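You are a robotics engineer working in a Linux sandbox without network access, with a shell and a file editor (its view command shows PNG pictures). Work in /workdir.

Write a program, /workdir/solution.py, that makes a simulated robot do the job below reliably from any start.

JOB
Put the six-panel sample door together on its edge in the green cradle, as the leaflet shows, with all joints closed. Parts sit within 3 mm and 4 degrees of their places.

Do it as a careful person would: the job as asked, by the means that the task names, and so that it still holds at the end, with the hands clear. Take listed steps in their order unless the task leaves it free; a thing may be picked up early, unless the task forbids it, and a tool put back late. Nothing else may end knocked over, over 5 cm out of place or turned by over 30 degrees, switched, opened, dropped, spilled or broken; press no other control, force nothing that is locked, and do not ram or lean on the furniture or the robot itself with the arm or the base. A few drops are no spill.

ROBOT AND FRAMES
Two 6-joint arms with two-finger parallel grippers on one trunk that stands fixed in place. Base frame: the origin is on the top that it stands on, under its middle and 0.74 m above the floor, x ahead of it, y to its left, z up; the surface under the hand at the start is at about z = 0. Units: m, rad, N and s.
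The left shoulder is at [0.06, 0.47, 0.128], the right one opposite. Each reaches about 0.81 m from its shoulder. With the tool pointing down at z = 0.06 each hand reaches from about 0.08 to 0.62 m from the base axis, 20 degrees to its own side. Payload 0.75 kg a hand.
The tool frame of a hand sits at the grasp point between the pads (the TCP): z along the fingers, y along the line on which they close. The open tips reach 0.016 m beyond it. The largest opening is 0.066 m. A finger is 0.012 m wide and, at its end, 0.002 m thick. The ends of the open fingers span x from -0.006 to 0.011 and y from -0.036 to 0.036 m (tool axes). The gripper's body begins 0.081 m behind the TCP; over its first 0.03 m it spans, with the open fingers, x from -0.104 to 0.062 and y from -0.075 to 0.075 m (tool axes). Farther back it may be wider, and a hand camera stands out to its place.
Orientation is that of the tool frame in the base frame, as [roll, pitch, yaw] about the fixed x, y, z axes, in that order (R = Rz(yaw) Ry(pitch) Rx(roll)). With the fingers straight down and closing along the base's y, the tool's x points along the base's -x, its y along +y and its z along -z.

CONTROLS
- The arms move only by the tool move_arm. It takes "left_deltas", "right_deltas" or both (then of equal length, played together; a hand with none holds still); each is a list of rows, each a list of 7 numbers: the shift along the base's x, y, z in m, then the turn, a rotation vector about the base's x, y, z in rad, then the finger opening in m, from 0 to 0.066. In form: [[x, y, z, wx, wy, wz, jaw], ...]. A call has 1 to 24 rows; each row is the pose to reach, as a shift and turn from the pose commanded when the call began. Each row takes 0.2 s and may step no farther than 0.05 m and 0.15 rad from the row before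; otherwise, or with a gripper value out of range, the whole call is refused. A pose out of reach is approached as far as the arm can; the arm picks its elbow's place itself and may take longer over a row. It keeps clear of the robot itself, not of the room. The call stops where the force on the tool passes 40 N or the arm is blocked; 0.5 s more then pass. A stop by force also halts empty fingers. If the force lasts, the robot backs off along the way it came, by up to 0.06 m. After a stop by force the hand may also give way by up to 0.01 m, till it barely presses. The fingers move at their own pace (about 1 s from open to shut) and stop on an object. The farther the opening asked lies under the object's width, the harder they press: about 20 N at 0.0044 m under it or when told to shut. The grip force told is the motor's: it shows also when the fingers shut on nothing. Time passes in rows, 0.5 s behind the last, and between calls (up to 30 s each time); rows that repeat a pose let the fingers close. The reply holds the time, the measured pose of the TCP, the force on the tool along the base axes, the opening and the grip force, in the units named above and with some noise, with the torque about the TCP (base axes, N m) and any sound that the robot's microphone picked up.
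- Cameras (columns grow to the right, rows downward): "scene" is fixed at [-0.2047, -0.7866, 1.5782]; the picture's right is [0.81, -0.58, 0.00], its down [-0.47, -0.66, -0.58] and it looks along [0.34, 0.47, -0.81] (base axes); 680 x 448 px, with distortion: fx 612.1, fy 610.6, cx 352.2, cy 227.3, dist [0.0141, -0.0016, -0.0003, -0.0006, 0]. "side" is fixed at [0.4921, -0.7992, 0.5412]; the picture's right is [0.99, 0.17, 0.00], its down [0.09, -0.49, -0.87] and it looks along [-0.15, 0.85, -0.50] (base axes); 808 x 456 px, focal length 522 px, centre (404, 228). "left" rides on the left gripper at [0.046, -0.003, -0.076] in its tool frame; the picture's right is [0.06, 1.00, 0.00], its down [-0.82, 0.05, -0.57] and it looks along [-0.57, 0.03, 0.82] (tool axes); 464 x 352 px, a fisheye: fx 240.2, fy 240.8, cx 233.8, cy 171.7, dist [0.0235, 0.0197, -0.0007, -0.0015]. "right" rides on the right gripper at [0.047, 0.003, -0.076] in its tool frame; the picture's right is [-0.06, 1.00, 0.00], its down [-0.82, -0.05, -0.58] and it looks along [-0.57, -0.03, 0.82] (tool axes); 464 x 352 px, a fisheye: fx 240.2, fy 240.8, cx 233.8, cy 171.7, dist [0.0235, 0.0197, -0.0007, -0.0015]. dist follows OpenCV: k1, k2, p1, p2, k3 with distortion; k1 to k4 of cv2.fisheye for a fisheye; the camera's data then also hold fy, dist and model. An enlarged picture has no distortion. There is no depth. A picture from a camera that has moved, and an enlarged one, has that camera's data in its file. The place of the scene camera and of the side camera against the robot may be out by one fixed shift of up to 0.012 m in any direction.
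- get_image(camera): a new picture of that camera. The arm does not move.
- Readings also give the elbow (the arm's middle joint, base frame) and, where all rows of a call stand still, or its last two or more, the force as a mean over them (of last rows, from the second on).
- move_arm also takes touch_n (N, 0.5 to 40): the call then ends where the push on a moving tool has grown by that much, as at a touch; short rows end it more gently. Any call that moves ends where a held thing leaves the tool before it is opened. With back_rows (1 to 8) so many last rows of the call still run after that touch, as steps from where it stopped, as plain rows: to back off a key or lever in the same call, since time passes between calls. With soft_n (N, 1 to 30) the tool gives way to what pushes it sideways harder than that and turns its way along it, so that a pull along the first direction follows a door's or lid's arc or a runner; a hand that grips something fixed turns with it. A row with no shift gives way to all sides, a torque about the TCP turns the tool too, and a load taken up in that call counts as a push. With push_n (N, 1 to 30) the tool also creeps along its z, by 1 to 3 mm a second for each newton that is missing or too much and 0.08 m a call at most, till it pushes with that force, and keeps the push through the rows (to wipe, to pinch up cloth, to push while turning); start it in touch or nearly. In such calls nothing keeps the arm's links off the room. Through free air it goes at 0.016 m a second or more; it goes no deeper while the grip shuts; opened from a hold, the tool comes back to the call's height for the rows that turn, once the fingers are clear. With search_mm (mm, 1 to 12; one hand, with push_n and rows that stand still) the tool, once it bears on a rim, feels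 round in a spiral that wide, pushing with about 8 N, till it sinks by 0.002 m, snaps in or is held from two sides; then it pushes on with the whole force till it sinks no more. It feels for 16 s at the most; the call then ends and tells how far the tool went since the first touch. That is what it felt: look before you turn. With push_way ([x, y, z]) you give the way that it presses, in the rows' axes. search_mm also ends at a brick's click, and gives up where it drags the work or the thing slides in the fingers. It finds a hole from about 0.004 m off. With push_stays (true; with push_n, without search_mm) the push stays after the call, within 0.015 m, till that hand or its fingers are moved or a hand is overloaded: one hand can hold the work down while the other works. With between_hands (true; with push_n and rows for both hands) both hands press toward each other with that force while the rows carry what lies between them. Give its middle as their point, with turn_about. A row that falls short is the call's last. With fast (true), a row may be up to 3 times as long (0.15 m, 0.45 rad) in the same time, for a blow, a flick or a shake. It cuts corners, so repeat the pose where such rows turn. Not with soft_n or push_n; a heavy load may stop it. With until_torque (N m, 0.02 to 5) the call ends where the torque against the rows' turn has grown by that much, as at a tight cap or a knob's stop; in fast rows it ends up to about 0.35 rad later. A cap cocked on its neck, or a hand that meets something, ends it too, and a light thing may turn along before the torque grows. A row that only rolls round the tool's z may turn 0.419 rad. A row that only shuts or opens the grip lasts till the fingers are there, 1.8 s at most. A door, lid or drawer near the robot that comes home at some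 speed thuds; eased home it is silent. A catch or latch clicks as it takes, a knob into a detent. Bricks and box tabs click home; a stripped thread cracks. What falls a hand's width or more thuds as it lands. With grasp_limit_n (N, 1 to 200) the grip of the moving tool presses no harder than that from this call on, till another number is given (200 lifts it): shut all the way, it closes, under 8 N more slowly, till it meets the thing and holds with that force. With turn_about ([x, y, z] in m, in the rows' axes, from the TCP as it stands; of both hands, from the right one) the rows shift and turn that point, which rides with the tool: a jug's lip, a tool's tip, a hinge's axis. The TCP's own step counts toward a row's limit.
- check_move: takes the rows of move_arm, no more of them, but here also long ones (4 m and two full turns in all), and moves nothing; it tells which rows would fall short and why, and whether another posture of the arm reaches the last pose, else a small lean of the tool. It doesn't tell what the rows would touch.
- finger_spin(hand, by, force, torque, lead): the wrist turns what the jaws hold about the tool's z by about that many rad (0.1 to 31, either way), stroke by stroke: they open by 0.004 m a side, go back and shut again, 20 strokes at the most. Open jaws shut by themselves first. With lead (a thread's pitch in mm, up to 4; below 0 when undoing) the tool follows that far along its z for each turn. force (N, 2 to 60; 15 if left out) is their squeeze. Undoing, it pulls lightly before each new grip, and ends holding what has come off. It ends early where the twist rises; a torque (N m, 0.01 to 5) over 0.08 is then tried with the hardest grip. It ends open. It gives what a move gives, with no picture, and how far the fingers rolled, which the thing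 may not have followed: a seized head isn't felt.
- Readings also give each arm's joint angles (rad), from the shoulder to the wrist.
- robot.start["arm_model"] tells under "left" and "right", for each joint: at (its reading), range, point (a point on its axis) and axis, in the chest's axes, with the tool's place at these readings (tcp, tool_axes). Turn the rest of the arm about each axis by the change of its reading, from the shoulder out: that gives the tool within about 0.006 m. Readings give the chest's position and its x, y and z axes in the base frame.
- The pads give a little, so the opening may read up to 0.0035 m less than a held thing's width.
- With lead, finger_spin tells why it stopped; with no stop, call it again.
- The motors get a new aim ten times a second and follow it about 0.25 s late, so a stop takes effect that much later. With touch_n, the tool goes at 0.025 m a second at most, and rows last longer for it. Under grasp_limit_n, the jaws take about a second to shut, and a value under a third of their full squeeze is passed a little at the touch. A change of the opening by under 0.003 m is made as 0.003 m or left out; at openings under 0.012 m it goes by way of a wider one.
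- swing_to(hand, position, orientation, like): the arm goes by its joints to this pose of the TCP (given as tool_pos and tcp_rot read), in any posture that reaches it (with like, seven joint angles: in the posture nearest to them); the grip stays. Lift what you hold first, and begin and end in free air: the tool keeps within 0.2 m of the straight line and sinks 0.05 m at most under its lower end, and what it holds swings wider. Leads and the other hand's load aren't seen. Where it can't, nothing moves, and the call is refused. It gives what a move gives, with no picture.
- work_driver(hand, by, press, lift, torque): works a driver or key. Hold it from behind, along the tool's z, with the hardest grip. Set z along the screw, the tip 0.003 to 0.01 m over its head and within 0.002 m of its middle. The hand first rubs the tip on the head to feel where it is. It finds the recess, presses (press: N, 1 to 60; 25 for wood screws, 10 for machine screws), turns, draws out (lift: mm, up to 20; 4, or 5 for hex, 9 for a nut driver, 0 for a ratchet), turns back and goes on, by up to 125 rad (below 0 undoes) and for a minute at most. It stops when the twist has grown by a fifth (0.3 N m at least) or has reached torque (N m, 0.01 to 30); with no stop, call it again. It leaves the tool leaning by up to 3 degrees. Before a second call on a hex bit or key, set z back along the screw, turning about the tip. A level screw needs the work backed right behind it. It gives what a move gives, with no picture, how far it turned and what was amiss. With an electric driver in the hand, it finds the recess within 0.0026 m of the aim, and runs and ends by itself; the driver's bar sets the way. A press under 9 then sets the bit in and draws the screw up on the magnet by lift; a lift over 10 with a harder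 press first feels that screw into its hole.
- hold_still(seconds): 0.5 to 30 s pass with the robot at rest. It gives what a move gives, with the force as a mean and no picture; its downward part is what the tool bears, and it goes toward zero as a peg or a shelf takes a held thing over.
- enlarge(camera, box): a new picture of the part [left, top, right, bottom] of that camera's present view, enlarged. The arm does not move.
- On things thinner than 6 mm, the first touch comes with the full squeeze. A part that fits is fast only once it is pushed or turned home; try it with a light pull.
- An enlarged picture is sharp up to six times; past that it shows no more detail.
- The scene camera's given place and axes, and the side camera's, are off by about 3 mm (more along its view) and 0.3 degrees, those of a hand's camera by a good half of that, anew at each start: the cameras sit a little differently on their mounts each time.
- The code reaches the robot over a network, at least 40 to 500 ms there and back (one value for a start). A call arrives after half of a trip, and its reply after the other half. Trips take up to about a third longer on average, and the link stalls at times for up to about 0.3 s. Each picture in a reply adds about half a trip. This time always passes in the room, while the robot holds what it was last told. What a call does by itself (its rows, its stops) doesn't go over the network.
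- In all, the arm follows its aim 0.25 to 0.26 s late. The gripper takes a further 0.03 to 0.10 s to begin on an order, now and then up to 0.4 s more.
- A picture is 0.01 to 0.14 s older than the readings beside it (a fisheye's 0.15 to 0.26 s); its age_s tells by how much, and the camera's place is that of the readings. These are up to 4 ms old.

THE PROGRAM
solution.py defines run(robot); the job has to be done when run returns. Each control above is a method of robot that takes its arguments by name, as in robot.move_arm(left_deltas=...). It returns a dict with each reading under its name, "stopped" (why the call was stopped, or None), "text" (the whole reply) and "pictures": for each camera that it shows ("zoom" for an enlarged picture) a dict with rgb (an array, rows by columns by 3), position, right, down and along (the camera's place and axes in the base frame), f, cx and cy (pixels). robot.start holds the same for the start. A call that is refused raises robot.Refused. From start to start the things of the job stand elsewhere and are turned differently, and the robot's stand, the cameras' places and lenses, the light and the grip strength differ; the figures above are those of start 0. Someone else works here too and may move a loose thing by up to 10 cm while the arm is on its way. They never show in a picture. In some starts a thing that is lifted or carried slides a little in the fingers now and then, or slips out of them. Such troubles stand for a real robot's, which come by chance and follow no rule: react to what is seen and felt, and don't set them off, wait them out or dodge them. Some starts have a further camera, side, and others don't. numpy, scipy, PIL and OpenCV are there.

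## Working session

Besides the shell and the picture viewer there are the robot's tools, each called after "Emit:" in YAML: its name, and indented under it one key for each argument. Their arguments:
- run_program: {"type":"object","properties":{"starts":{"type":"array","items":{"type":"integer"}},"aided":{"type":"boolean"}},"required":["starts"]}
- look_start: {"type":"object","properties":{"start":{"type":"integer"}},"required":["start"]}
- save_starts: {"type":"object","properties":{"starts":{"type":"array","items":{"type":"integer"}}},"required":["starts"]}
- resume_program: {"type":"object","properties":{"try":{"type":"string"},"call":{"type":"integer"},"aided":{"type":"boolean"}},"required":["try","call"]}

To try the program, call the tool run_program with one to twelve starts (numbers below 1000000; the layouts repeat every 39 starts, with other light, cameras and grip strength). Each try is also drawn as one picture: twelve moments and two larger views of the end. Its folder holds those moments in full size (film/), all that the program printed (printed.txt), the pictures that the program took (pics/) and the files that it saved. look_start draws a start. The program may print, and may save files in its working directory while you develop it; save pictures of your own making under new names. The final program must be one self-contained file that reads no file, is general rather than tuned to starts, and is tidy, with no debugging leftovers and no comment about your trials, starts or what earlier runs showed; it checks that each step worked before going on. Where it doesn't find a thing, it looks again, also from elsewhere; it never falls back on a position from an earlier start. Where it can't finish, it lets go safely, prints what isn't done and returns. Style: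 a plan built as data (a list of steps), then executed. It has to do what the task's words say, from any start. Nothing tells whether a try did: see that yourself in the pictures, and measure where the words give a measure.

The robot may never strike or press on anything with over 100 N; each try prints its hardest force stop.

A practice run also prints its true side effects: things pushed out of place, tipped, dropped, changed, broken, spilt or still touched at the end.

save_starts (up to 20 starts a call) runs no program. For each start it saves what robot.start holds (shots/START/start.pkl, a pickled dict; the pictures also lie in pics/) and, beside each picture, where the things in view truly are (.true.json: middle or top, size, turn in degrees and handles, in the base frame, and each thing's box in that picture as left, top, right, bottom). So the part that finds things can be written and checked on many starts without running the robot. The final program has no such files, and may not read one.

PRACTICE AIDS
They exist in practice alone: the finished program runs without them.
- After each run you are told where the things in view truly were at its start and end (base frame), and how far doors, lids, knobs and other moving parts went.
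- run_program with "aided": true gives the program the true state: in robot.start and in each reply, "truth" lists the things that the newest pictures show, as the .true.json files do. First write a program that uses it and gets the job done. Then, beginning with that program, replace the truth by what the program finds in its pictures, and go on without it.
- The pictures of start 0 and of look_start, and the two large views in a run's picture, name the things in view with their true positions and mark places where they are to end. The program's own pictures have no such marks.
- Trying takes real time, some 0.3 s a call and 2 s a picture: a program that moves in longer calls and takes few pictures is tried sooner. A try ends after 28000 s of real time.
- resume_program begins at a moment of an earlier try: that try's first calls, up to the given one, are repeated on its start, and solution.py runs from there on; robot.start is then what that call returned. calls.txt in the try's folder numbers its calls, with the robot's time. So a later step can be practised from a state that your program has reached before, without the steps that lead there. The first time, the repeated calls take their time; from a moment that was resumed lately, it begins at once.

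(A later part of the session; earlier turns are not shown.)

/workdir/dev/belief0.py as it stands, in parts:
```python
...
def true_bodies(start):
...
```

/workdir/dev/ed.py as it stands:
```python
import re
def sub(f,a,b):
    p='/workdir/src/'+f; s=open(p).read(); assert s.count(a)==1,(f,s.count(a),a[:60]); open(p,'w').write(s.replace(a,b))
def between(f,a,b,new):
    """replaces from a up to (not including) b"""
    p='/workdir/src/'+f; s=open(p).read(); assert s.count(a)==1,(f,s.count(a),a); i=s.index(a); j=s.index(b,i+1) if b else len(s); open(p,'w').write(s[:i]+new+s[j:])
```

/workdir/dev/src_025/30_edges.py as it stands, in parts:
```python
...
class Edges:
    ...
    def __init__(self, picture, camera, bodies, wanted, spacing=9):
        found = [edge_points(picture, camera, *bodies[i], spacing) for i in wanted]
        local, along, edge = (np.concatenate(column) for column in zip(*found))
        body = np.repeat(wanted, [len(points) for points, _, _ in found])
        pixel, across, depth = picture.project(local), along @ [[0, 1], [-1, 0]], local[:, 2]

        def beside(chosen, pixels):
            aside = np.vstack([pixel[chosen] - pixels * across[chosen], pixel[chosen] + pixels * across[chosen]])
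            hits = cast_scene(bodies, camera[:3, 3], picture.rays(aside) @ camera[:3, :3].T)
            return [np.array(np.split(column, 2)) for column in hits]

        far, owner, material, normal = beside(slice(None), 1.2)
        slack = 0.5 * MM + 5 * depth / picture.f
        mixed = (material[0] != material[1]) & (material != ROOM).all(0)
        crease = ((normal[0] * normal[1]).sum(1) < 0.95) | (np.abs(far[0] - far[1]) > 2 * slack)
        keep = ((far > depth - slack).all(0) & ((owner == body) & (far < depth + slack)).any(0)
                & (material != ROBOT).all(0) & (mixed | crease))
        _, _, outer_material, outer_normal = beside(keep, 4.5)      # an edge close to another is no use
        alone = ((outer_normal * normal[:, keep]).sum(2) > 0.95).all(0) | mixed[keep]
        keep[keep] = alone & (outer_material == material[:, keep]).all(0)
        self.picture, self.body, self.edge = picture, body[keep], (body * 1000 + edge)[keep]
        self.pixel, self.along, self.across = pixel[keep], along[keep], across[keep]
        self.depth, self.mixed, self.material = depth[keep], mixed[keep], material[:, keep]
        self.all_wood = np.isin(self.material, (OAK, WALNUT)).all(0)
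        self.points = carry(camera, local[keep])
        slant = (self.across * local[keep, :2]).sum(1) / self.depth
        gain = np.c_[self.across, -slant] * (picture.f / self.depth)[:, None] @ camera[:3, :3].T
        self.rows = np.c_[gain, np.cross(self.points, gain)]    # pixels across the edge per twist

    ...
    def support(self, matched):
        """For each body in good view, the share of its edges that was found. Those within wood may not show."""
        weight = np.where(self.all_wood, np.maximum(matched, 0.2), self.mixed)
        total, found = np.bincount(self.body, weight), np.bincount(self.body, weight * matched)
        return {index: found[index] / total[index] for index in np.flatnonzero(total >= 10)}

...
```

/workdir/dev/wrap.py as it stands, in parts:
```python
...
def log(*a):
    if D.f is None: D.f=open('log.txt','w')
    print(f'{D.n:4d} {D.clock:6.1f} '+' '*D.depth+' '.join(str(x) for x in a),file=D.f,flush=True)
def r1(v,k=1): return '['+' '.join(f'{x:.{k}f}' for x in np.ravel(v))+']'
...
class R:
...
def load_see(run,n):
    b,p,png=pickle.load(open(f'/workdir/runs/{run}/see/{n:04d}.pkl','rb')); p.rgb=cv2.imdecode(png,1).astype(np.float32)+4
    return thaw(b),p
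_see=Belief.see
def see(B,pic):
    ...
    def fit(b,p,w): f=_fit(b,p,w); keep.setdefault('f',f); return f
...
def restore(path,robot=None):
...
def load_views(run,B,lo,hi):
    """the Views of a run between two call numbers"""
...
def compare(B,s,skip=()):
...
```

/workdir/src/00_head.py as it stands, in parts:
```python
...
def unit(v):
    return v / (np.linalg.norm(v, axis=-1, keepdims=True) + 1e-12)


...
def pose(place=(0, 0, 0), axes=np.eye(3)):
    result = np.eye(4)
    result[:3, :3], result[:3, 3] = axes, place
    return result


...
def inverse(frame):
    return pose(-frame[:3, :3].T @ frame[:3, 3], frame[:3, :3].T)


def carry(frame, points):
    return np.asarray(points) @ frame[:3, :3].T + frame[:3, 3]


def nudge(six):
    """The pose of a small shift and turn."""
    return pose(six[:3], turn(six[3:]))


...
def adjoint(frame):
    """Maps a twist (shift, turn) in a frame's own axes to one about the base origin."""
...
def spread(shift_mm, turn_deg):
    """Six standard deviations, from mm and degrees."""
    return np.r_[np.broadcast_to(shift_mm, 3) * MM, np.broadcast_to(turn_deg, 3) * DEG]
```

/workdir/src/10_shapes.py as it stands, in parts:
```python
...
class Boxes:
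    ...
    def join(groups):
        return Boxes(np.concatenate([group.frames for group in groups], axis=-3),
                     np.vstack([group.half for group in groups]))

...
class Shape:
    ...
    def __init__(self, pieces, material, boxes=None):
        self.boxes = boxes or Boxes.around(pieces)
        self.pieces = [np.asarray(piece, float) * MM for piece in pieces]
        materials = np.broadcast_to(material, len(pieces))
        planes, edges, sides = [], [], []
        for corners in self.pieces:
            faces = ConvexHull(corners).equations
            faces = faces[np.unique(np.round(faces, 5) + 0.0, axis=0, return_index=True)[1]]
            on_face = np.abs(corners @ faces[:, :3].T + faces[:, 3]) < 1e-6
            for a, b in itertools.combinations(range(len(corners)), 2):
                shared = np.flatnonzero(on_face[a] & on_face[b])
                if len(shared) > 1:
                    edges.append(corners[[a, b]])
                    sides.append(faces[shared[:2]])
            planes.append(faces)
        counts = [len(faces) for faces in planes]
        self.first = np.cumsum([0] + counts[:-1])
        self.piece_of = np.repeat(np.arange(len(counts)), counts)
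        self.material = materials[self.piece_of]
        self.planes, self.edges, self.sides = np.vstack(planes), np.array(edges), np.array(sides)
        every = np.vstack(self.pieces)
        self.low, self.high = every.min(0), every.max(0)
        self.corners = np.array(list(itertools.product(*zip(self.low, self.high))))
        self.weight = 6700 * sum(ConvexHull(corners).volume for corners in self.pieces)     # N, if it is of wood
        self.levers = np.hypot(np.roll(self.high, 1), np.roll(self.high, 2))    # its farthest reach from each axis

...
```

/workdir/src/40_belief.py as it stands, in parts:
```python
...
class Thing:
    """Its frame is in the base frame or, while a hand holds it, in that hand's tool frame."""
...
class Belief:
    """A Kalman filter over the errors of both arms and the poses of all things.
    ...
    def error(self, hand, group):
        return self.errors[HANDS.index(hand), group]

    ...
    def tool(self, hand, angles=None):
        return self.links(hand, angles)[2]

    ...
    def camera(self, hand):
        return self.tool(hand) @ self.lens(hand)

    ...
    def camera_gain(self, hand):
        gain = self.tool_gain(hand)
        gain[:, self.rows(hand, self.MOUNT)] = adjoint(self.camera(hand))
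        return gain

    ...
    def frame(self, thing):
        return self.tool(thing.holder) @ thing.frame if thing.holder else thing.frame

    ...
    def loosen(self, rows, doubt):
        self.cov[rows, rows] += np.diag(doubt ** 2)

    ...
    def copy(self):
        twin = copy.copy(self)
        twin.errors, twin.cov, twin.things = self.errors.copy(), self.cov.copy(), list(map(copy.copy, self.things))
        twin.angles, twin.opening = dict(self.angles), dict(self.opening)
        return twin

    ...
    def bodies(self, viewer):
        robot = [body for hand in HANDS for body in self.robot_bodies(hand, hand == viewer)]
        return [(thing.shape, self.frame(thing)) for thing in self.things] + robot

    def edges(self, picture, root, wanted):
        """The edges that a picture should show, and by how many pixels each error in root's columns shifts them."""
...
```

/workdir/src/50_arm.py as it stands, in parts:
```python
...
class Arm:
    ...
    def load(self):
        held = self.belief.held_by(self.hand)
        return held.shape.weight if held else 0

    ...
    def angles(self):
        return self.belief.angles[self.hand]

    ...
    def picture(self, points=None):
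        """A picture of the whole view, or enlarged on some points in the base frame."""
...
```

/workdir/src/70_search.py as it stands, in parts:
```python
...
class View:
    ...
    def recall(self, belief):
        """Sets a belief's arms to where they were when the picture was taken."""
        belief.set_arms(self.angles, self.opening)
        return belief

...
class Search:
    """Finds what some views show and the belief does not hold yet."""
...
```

```bash
cd /workdir; cat > dev/t_wobble.py <<'E'
import sys; sys.path.insert(0,'/workdir/dev')
from wrap import *
from scipy.optimize import least_squares
out={}
for run in sys.argv[2:]:
    s=int(run.split('start')[1]); job=restore(f'/workdir/runs/{run}/ck/0.pkl'); B=job.belief
    Bf=restore(sorted(glob.glob(f'/workdir/runs/{run}/ck/[0-9].pkl'))[-1]).belief; B1,_=load_see(run,int(sorted(os.listdir(f'/workdir/runs/{run}/see'))[0][:4]))
    lines=open(f'/workdir/runs/{run}/log.txt').read().splitlines()
    n2=next(int(l.split()[0]) for l in lines if 'find_groove' in l or 'TROUBLE' in l or 'track_down' in l)
    views=load_views(run,B,0,n2); B.errors=B1.errors.copy(); B.errors[:,2]=0
    B.add('cradle',B1.things[0].frame,spread((4,4,.1),(.03,.03,1)))
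    for k,T in true_bodies(s): B.add(k,T,spread(.3,.3 if 'panel' not in k else (2,.3,.3)))
    Belief.PRIOR[2]=spread(2,.6); Thing.is_loose=False
    for v in views: v.recall(B).see(v.picture)
    rows=[]
    for i,v in enumerate(views):
        b=v.recall(B.copy()); h=v.picture.hand; b.loosen(b.rows(h,2),spread(2,.6)); sup=b.see(v.picture); sup=b.see(v.picture)
        J=adjoint(inverse(b.camera(h)))@b.camera_gain(h)
        rows.append((i,h,b.angles[h],b.camera(h),J@b.cov@J.T,np.mean(list(sup.values()) or [0]),b.mount[h]))
    out[run]=(rows,B.chain)
pickle.dump(out,open(sys.argv[1],'wb'))
E
R=$(ls runs | grep -E '^(025|031)'); (python dev/t_wobble.py /tmp/w1.pkl $(echo "$R" | awk 'NR%2') &  python dev/t_wobble.py /tmp/w2.pkl $(echo "$R" | awk 'NR%2==0'); wait); cat src/20_kin.py | sed -n 1,60p
```

```text
# ---------------------------------------------------------------- kinematics

JOINTS = [0, 1, 3, 4, 5, 6]          # the third of the seven readings is no joint
JOINT_AXES = np.array([EZ, EY, EY, EZ, EY, EZ])     # with the arm stretched upward


def joint_motions(axes, points, angles):
    """How each link has moved when the joints have turned by these angles (any leading axes)."""
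    angles = np.asarray(angles)
    frame, frames = np.eye(4), []
    for i, (axis, point) in enumerate(zip(axes, points)):
        k, angle = skew(axis), angles[..., i, None, None]
        step = np.broadcast_to(np.eye(4), angles.shape[:-1] + (4, 4)).copy()
        step[..., :3, :3] += np.sin(angle) * k + (1 - np.cos(angle)) * (k @ k)
        step[..., :3, 3] = point - step[..., :3, :3] @ point
        frame = frame @ step
        frames.append(frame)
    return frames


class Chain:
    """One arm as its motors know it: waist, shoulder and elbow in a plane, then a spherical wrist."""

    def __init__(self, start, hand):
        model = start["arm_model"][hand]
        axes, points, at, self.range = (np.array(model[key])[JOINTS] for key in ("axis", "point", "at", "range"))
        self.shoulder = points[1] + start["chest position"]
        upper = carry(joint_motions(unit(axes), points, -at)[1], points[2]) - points[1]
        self.upper, self.kink = np.hypot(upper[0], upper[2]), np.arctan2(upper[0], upper[2])
        self.fore, self.hand = np.linalg.norm([points[4] - points[2], model["tcp"] - points[4]], axis=1)
        elbow = self.shoulder + upper * [1, 0, 1]
        self.points = np.array([self.shoulder] * 2 + [elbow] + [elbow + self.fore * EZ] * 3)
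        self.home = pose(self.points[-1] + self.hand * EZ)

    def links(self, angles):
        """The poses of the upper arm, the forearm and the tool."""
        motions = joint_motions(JOINT_AXES, self.points, angles)
        return motions[1] @ pose(self.shoulder), motions[2] @ pose(self.shoulder), motions[5] @ self.home

    def tool(self, angles):
        return self.links(angles)[2]

    def twists(self, angles):
        """Columns: each joint's twist about the base origin."""
        motions = np.array(joint_motions(JOINT_AXES, self.points, angles))
        axes = (motions[:, :3, :3] @ JOINT_AXES[..., None])[..., 0]
        points = (motions[:, :3, :3] @ self.points[..., None])[..., 0] + motions[:, :3, 3]
        return np.vstack([np.cross(points, axes).T, axes.T])

    def torques(self, angles, load):
        """What the joints have to bear, from the weights (N) at the elbow, the wrist and the tool."""
        motions = joint_motions(JOINT_AXES, self.points, angles[..., None, :] + 1e-6 * np.eye(7, 6))
        weights = (1, self.points[2], 5.2), (2, self.points[4], 5.65), (5, self.home[:3, 3], 2.5 + load)
        energy = sum(weight * motions[link][..., 2, :] @ np.r_[point, 1] for link, point, weight in weights)
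        return (energy[..., :6] - energy[..., 6:]) / 1e-6

    def solve(self, tools):
        """Joint angles for a stack of poses (elbow up, wrist bent forward), and the reach to spare in m."""Traceback (most recent call last):
  File "/workdir/dev/t_wobble.py", line 7, in <module>
    Bf=restore(sorted(glob.glob(f'/workdir/runs/{run}/ck/[0-9].pkl'))[-1]).belief; B1,_=load_see(run,int(sorted(os.listdir(f'/workdir/runs/{run}/see'))[0][:4]))
                                                                                                                ~~~~~~~~~~^^^^^^^^^^^^^^^^^^^^^^^^^^^^
FileNotFoundError: [Errno 2] No such file or directory: '/workdir/runs/025_start23/see'
```

```bash
cd /workdir; R=$(ls runs | grep -E '^(025|031)' | grep -v 025_start23); ls -la /tmp/w?.pkl; [ -f /tmp/w2.pkl ] && python - <<'E'
import pickle,sys; sys.path.insert(0,'/workdir/dev')
from wrap import *
print(list(pickle.load(open('/tmp/w2.pkl','rb'))))
E
[ -f /tmp/w1.pkl ] && python - <<'E'
import pickle,sys; sys.path.insert(0,'/workdir/dev')
from wrap import *
print(list(pickle.load(open('/tmp/w1.pkl','rb'))))
E

```

```text
-rw-r--r-- 1 agent agent 137807 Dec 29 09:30 /tmp/w1.pkl
['025_start17', '025_start20', '025_start24', '025_start26', '025_start29', '025_start4', '031_start31', '031_start34', '031_start36', '031_start38']
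```

```bash
cd /workdir; (python dev/t_wobble.py /tmp/w2.pkl 025_start19 025_start25 025_start28 025_start30 025_start9 & python dev/t_wobble.py /tmp/w3.pkl 031_start32 031_start35 031_start37 031_start39; wait)
cat > /tmp/a.py <<'E'
import sys; sys.path.insert(0,'/workdir/dev')
from wrap import *
O={}
for k in (1,2,3): O.update(pickle.load(open(f'/tmp/w{k}.pkl','rb')))
R={}
for run,(rows,chain) in O.items():
  for h in HANDS:
    rs=[r for r in rows if r[1]==h and r[5]>.6]; ch=chain[h]; sh=pose(ch.shoulder)
    def cam(p,r): return sh@nudge(p[6:12])@inverse(sh)@ch.tool(r[2]+p[:6])@r[6]@nudge(p[12:])
    W=[np.linalg.cholesky(np.linalg.inv(r[4]+np.diag(spread(.6,.15)**2))).T for r in rs]
    pr=np.r_[np.array([1.5,.8,.8,3.5,2,1.5])*DEG,spread(4,.4),spread(2,.2)]
    def res(p): return np.concatenate([w@gap(inverse(cam(p,r))@r[3],np.eye(4)) for w,r in zip(W,rs)]+[p/pr])
    from scipy.optimize import least_squares
    p=least_squares(res,np.zeros(18),loss='soft_l1').x
    for r in rs:
        P=pose(.3*EZ); e=gap(r[3]@P,cam(p,r)@P)/spread(1,1)
        if r[0]<14 and run>'03': R.setdefault(r[0],[]).append(np.r_[e,r[5]*10,r[2]/DEG])
for i in sorted(R):
    a=np.array(R[i]); print(i,len(a),'mean',r1(a[:,:6].mean(0)),'sd',r1(a[:,:6].std(0)),'sup',r1(a[:,6].mean()),r1(a[:,7:].mean(0),0))
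E
python /tmp/a.py
```

```text
0 8 mean [0.3 -0.1 -0.4 -0.2 -0.0 -0.1] sd [0.4 0.3 0.5 0.1 0.2 0.1] sup [9.3] [-45 4 98 -11 56 -26]
1 8 mean [0.0 -0.1 -0.1 -0.2 0.2 0.0] sd [0.6 0.4 0.3 0.1 0.2 0.1] sup [9.1] [-45 21 66 -6 91 85]
2 8 mean [0.0 0.1 0.8 -0.1 0.0 -0.1] sd [0.1 0.3 0.4 0.1 0.1 0.0] sup [9.2] [-45 -3 103 -15 91 58]
3 8 mean [-0.1 0.4 -0.2 0.1 -0.1 0.0] sd [0.3 0.3 0.2 0.1 0.1 0.0] sup [9.2] [-45 10 90 17 101 87]
4 8 mean [0.3 0.3 0.4 0.0 -0.0 -0.0] sd [0.2 0.3 0.3 0.1 0.1 0.1] sup [9.2] [-57 -4 117 30 95 58]
5 8 mean [-0.1 0.0 0.4 -0.0 0.0 0.0] sd [0.2 0.2 0.4 0.2 0.1 0.1] sup [9.2] [-32 0 112 45 61 31]
6 8 mean [0.2 0.1 -1.1 0.4 -0.2 0.0] sd [0.3 0.4 1.1 0.4 0.2 0.0] sup [8.8] [-50 23 73 27 78 11]
7 8 mean [-0.0 -0.4 0.1 -0.1 0.0 -0.0] sd [0.4 0.3 0.3 0.1 0.1 0.1] sup [9.2] [1 -3 108 -25 85 40]
8 8 mean [0.0 0.0 -0.0 0.1 0.0 -0.0] sd [0.3 0.1 0.5 0.0 0.2 0.0] sup [9.3] [55 8 95 -1 51 27]
9 8 mean [0.2 -0.2 0.4 -0.2 0.2 0.1] sd [0.8 0.3 0.3 0.1 0.2 0.1] sup [8.9] [35 10 89 27 76 131]
10 8 mean [-0.8 -0.4 0.2 0.1 -0.5 -0.0] sd [0.5 0.4 0.7 0.2 0.3 0.1] sup [8.7] [18 -4 103 11 94 115]
11 8 mean [0.0 -0.0 0.0 0.1 -0.1 0.0] sd [0.4 0.4 0.9 0.3 0.4 0.1] sup [8.7] [28 -12 119 -8 46 96]
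12 8 mean [0.2 0.3 -1.1 -0.3 0.2 0.1] sd [0.3 0.4 1.3 0.4 0.3 0.1] sup [8.7] [40 12 85 -0 59 74]
13 8 mean [0.1 0.4 -0.5 0.1 -0.0 0.0] sd [0.4 0.6 0.6 0.2 0.1 0.1] sup [8.8] [-9 -2 113 40 76 92]
```

```bash
cd /workdir; cat > dev/t_trace.py <<'E'
import sys; sys.path.insert(0,'/workdir/dev')
from wrap import *
import wrap
run=sys.argv[1]; s=int(run.split('start')[1]); job=restore(f'/workdir/runs/{run}/ck/0.pkl'); B=job.belief
views=load_views(run,B,0,50); S=Search(B,views[:14]); _see=Belief.see; _rev=Search.review; out=[]
def see(b,p):
    sup=_see(b,p)
    if b is B: out.append(f'{len(out)}:'+''.join(f'{t.kind[0].upper() if t.kind=="rest" else t.kind[0]}{min(x*10,9):.0f}' for t,x in sup.items()))
    return sup
Belief.see=see
def review(S):
    out.clear(); n=len(B.things); _rev(S); print('REV',n,'->',len(B.things),' '.join(o for o in out if o[-1]!=':'))
    print('    R',r1(B.error('right',0)/DEG),r1(B.error('right',1)[:3]*1e3,0),compare(B,s)[:260] if len(B.things)>3 else '')
Search.review=review
exec(sys.argv[2])
E
python dev/t_trace.py 031_start38 'S.fixtures(); S.laid_out("stile","rail")'; python dev/t_trace.py 031_start36 'S.fixtures(); S.laid_out("stile","rail")'
```

```text
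REV 1 -> 1 0:c9 1:c8 2:c9 6:c9 7:c8 8:c8 9:c9 12:c8 13:c9
    R [-0.2 -0.7 0.6 0.5 -0.0 -0.9] [1 -0 -0] 
REV 2 -> 2 0:c9 1:c9 2:c8 6:c9 7:c8 8:c8 9:c8 12:c7 13:c7
    R [0.3 -1.3 1.1 0.6 -1.1 -1.3] [0 -2 -3] 
REV 10 -> 7 0:c9 1:c9R9l9s9 2:c8R9 6:c9 7:c8 8:c9 9:c9R9l9l9s9 10:R9l8l7s9 11:R6s6l5l6R9l9 12:c9 13:c9R4l4l1R9l7l8
    R [0.7 -0.5 0.2 -0.1 -0.5 0.6] [-4 -0 -1] n5 gauge 5-2j 0.1 worst [2.4 0.2 0.6 0.4 1.2 0.9] BAD small panel[557 -350][9 -2 1 0 -2 0] large panel[329 -294][-3 1 -1 0 0 1]
REV 9 -> 9 0:c9s4s9 1:c9R9l9s9s9s9 2:c8s9s9 3:s9s9 6:c9 7:c8s9 8:c9s9 9:c9R9l9l8s9s9s9 10:R9l7l9s9 11:s7R9l8 12:c9 13:c9R9l8l8s9s9
    R [0.3 -0.7 0.0 -0.2 -0.4 0.1] [-6 0 0] n7 gauge 4-0j -0.6 worst [1.4 0.9 0.9 0.1 0.8 0.7] BAD small panel[557 -350][5 -3 7 -2 -9 -1] rest[282 -306][-3 1 -0 -0 0 0] large panel[329 -294][5 1 2 4 -6 -1] small panel[236 -319][-3 1 -1 1 -2 -0]
REV 13 -> 12 0:c9s6s9 1:c9R9l9s9s9s9e9 2:c8s9s9e9 3:s9s9m9e9m9e9 4:m9e9m9e9 6:c9 7:c7s9m9e9m9e9 8:c9s9e9 9:c9R9l8l9s9s9s9 10:R9l7l8s9 11:s5R9l8 12:c9 13:c9R9l7l8s9s9
    R [0.0 -0.5 -0.2 -0.1 -0.3 0.1] [-12 1 -0] n10 gauge 9+1j -0.2 worst [1.6 2.4 1.1 0.8 2.4 0.5] BAD large panel[329 -294][4 7 1 4 -5 -1]
REV 1 -> 1 0:c9 1:c9 2:c8 6:c8 7:c9 8:c9 9:c9 12:c8 13:c9
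    R [1.6 -0.0 0.2 -4.8 -0.6 1.4] [-1 4 -2] 
REV 2 -> 2 0:c9 1:c9 2:c9 6:c8 7:c9 8:c9 9:c9 10:c9 12:c8 13:c9
    R [1.8 0.0 0.2 -5.0 -0.6 1.8] [-0 3 -3] 
REV 10 -> 10 0:c9R9 1:c9R9l9l9 2:c9R9 6:c8 7:c9 8:c9 9:c9R9l8l8s9R9l8l9 10:c9R9l8l8s9R9l9l7 11:R9s6l7l9 12:c7 13:c8R9l6l9R9s8l8l9
    R [2.0 -0.0 -0.6 -5.1 -0.2 1.8] [-2 2 -2] n8 gauge 0-0j -1.4 worst [1.1 2.0 1.3 0.1 1.3 1.4] BAD large panel[291 -328][2 3 -1 -0 -0 -1] small panel[456 -371][0 3 -1 0 1 -1]
REV 12 -> 12 0:c9R9s9 1:c8R9l9l9s9s9s9 2:c8R9s9s9 3:s9s9 4:s9 6:c8 7:c9s9s9 8:c9s9 9:c9R9l8l8s9R9l8l9s8s9 10:c9R9l8l8s9R9l9l7s9 11:R9s6l7l9 12:c7 13:c8R9l6l9R9s6l8l9s9s9
    R [2.0 0.0 -0.7 -5.1 -0.1 1.8] [-3 2 -1] n10 gauge 1-1j -1.0 worst [2.4 2.2 2.1 0.3 2.7 1.1] BAD large panel[291 -328][2 3 -1 0 -1 -0] small panel[456 -371][2 11 -1 -0 0 -1] stile[270 1][3 -3 0 -0 0 -1]
REV 16 -> 16 0:c9R9s9e9 1:c8l9l9s9s9e9 2:c8R9s9s9e9m9 3:s9s9e9e9m9m6 4:s9e9e9m9m6 5:e9 6:c8 7:c9s9s9e9e9m9m5 8:c9s9e9 9:c9R9l8l8s9R9l8s8s9 10:c9R9l8l8s9R9l9l7s9 11:R9s6l7l8 12:c7 13:c8R9l7l8s9R9s7l8l9s9s9
    R [1.9 0.0 -0.9 -5.1 -0.0 1.7] [-5 1 -1] n14 gauge 2+0j -0.2 worst [2.1 2.4 1.2 0.3 0.9 0.5] BAD large panel[291 -328][2 4 -2 0 -2 0] large panel[243 -328][-0 -2 -3 0 -3 0] small panel[456 -371][3 19 -1 -0 0 -1] end rail[334 441][-2 -4 -0 -0 -0 -1] end rail[293 243][-3 -3 -0 -0 0 -0] middle rail[246 
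```

```bash
cd /workdir; python - <<'E'
import sys; sys.path.insert(0,'/workdir/dev')
from ed import *
sub('10_shapes.py','''        self.weight = 6700''','''        self.crosswise = np.abs(unit(self.edges[:, 1] - self.edges[:, 0])[:, np.argmax(self.high - self.low)]) < 0.5
        self.weight = 6700''')
sub('30_edges.py','''        pixel, across, depth =''','''        crosswise = np.concatenate([bodies[i][0].crosswise[edge] for i, (_, _, edge) in zip(wanted, found)])
        pixel, across, depth =''')
sub('30_edges.py','''        self.points = carry(camera, local[keep])''','''        self.at_end = crosswise[keep] & self.mixed & ~self.all_wood
        self.points = carry(camera, local[keep])''')
E
cat > dev/t_ends.py <<'E'
import sys; sys.path.insert(0,'/workdir/dev')
from wrap import *
out=[]
for run in sys.argv[2:]:
    ns=sorted(int(f[:4]) for f in os.listdir(f'/workdir/runs/{run}/see'))
    for n in ns[::2]:
        B,p=load_see(run,n); B.things=[t for t in B.things]; w=[i for i,t in enumerate(B.things) if t.kind!='leaflet']
        for t in B.things:
            if t.kind=='leaflet': t.frame=t.frame@pose([0,-.097,-t.frame[2,3]])
        f=B.fit(p,w)
        if not f: continue
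        for i,s in f.support.items():
            k=(f.edges.body==i)&f.edges.at_end; t=B.things[i]
            out.append((run,n,t.kind,'held' if t.holder else 'loose' if t.is_loose else 'placed',s,k.sum(),f.matched[k].sum()))
pickle.dump(out,open(sys.argv[1],'wb'))
E
(python dev/t_ends.py /tmp/e1.pkl 031_start31 031_start35 031_start37 025_start19 025_start24 & python dev/t_ends.py /tmp/e2.pkl 031_start32 031_start39 031_start36 025_start28; wait)
python - <<'E'
import pickle,numpy as np
o=pickle.load(open('/tmp/e1.pkl','rb'))+pickle.load(open('/tmp/e2.pkl','rb'))
for state in ('held','loose','placed'):
  for lo,hi in ((3,6),(6,12),(12,999)):
    a=[r for r in o if r[3]==state and lo<=r[5]<hi and r[4]>.55 and r[0]!='031_start37']; v=np.array([r[6]/r[5] for r in a])
    print(state,lo,len(a),np.histogram(v,[0,.1,.2,.3,.5,.7,1.01])[0],[(r[0][-2:],r[1],r[2]) for r in a if r[6]/r[5]<.2][:5])
print([(r[1],r[3][0],round(r[4],1),int(r[5]),round(r[6],1)) for r in o if r[0]=='031_start37' and r[2]=='stile'][:14])
E
```

```text
held 3 91 [ 0  0  0  0  1 90] []
held 6 170 [  0   0   0   0   5 165] []
held 12 271 [  0   0   0   0   4 267] []
loose 3 391 [  0   0   0   1   4 386] []
loose 6 320 [  0   0   0   2   3 315] []
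loose 12 295 [  0   0   0   2   4 289] []
placed 3 254 [  0   0   1   3   3 247] []
placed 6 479 [  0   0   0   0  16 463] []
placed 12 312 [  0   0   0   1   7 304] []
[(151, 'l', np.float64(0.8), 0, np.float64(0.0)), (160, 'l', np.float64(0.9), 3, np.float64(0.0)), (167, 'l', np.float64(0.9), 3, np.float64(2.6)), (173, 'h', np.float64(0.9), 0, np.float64(0.0)), (179, 'h', np.float64(0.9), 0, np.float64(0.0)), (186, 'h', np.float64(0.9), 0, np.float64(0.0)), (191, 'h', np.float64(0.6), 5, np.float64(0.0)), (194, 'h', np.float64(0.7), 14, np.float64(0.0)), (199, 'h', np.float64(0.7), 12, np.float64(0.6)), (202, 'h', np.float64(0.7), 14, np.float64(0.0)), (208, 'h', np.float64(0.7), 11, np.float64(0.6)), (211, 'h', np.float64(0.7), 14, np.float64(0.0)), (216, 'h', np.float64(0.7), 13, np.float64(0.8)), (219, 'h', np.float64(0.7), 13, np.float64(0.0))]
```

```bash
cd /workdir; python - <<'E'
import json,glob,collections
print(collections.Counter(t['name'] for f in glob.glob('/workdir/shots/*/pics/000_scene.true.json') for t in (lambda d: d if isinstance(d,list) else d.get('things',[]))(json.load(open(f)))))
E
sed -n 52,175p src/50_arm.py
```

```text
Counter({'large door panel': 156, 'door stile': 78, 'end rail': 78, 'middle rail': 78, 'long muntin': 78, 'small door panel': 78, 'short muntin': 39, 'panel rest': 34, 'door leaflet': 5})

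    def __init__(self, robot, belief, hand):
        self.robot, self.belief, self.hand, self.chain = robot, belief, hand, belief.chain[hand]
        self.softness = Softness(self.chain)
        self.command = self.guess_command()
        self.jaw = WIDE
        self.fisheye = {key: value for key, value in robot.start["pictures"][hand].items() if key != "rgb"}

    @property
    def load(self):
        held = self.belief.held_by(self.hand)
        return held.shape.weight if held else 0

    @property
    def angles(self):
        return self.belief.angles[self.hand]

    @property
    def tool(self):
        return self.belief.tool(self.hand)

    @property
    def opening(self):
        return self.belief.opening[self.hand]

    def guess_command(self):
        """At the start and after a stop the robot is told to stay where it is, which the readings show only roughly."""
        self.softness.doubt_command()
        return shifted(self.chain.tool(self.angles + self.softness.at(self.angles, self.load)[0]), -1.7 * MM * EZ)

    def send(self, aims, **options):
        """Plays rows of commanded tool poses. Tells why the robot stopped, if it did."""
        for first in range(0, len(aims), 24):
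            rows = [[*map(float, gap(aim, self.command)), float(self.jaw)] for aim in aims[first:first + 24]]
            reply = self.robot.move_arm(**{self.hand + "_deltas": rows}, **options)
            self.command = aims[first + len(rows) - 1]
            for hand in HANDS:
                self.belief.note_tool(hand, read_tool(reply, hand))
                self.belief.opening[hand] = reply[hand + "_gripper_width"]
            stopped = reply["stopped"] or ("out of reach" if "out of reach" in reply["text"] else "")
            if stopped:
                self.command = self.guess_command()
            self.check_loads(stopped)
            if stopped:
                return stopped
        return None

    def check_loads(self, stopped):
        for part in self.belief.things:
            if part.holder and (self.belief.opening[part.holder] < 3 * MM
                                or part.holder == self.hand and "held thing" in stopped):
                self.belief.hand_to(part, None)
                raise Lost(part)

    def follow(self, path, pace=1.0, free=True, **options):
        """Drives the readings through these joint angles. In free air it learns from where they end."""
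        path = np.vstack([self.angles, path])
        self.softness.travel(np.linalg.norm(path[-1] - path[0]))
        sag, play = self.softness.at(path, self.load)
        way = np.sign(np.diff(path, axis=0)) * np.minimum(np.abs(path[1:] - path[0]) / 1e-3, 1)
        aims, relaxed = path + sag + np.vstack([way[:1], way]) * play, self.chain.solve(self.command)[0]
        if pace < 1:        # take up the play first, so that all joints start together
            rows = np.vstack([self.paced(np.array([relaxed, aims[0]]), 1), self.paced(aims, pace)])
        else:
            rows = self.paced(np.vstack([relaxed, aims[1:]]), pace)
        rows = np.vstack([rows, [aims[-1]] * 3, path[-1] + sag[-1]])    # at last the joints relax, or they would creep on
        stopped = self.send(self.chain.tool(rows), **options)
        if free and not stopped:
            error = self.softness.learn(self.angles, self.load, aims[-1], way[-1])
            self.command = shifted(self.command, error[:3]) @ pose(axes=turn(error[3:]))
        return stopped

    def paced(self, aims, pace):
        """Rows along a path of joint angles, with a gentle start and end."""
        fine = np.vstack([np.linspace(a, b, 6)[1:] for a, b in zip(aims, aims[1:])] + [aims[-1:]])
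        fine = np.vstack([aims[:1], fine])
        tools = self.chain.tool(fine)
        turns = Rotation.from_matrix(tools[1:, :3, :3] @ tools[:-1, :3, :3].transpose(0, 2, 1)).magnitude()
        steps = np.max([np.linalg.norm(np.diff(tools[:, :3, 3], axis=0), axis=1) / 0.042, turns / 0.135,
                        np.abs(np.diff(fine, axis=0)).max(1) / 0.18], axis=0)
        along = np.r_[0, np.cumsum(steps / pace + 1e-9)]
        count = int(np.ceil(along[-1] + 0.6))
        speed = np.ones(count)
        speed[[0, -1]] = 0.7
        marks = np.cumsum(speed) / speed.sum() * along[-1]
        return np.array([np.interp(marks, along, column) for column in fine.T]).T

    def line(self, goal):
        """The readings along a straight line to a true pose of the tool."""
        start = self.tool
        way = gap(goal, start)
        count = 1 + int(max(np.linalg.norm(way[:3]) / 0.008, np.linalg.norm(way[3:]) / 0.05))
        return self.belief.solve(self.hand, np.array([moved(start, way * (i + 1) / count) for i in range(count)]))[0]

    def slide(self, goal, pace=0.4, **options):
        return self.follow(self.line(goal), pace, **options)

    def settle(self, goal, within, focus=np.eye(4), tries=3):
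        """Brings a frame that rides with the tool to within these shifts and turns (base axes) of its goal."""
        for attempt in range(tries + 1):
            miss = gap(goal @ focus, self.tool @ focus) / within
            size = np.linalg.norm(miss)
            if size < 1 or attempt == tries:
                return size
            twists = self.chain.twists(self.angles + self.belief.error(self.hand, Belief.OFFSETS))
            gain = adjoint(pose(-(self.tool @ focus)[:3, 3])) @ twists / within[:, None]
            reluctance = np.diag(self.softness.at(self.angles, self.load)[1] / 1e-4 / size)        # sticky joints are moved least
            step = np.linalg.solve(gain.T @ gain + reluctance ** 2, gain.T @ miss)
            if self.follow([self.angles + step]):
                return np.inf

    def set_jaw(self, opening):
        self.jaw = float(np.clip(opening, 0, WIDE))
        return self.send([self.command])

    def picture(self, points=None):
        """A picture of the whole view, or enlarged on some points in the base frame."""
        box = WHOLE_VIEW
        if points is not None:
            pixels = lens_pixels(self.fisheye, carry(inverse(self.belief.camera(self.hand)), points))
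            middle = np.clip((pixels.min(0) + pixels.max(0)) / 2, 40, [424, 312])
            half = np.clip(np.ptp(pixels, axis=0).max() / 2 + 8, 38, 150)
            box = np.clip(np.r_[middle - half, middle + half], 0, [464, 352] * 2)
        return Picture(self.hand, self.robot.enlarge(camera=self.hand, box=[int(edge) for edge in box])["pictures"]["zoom"])
```

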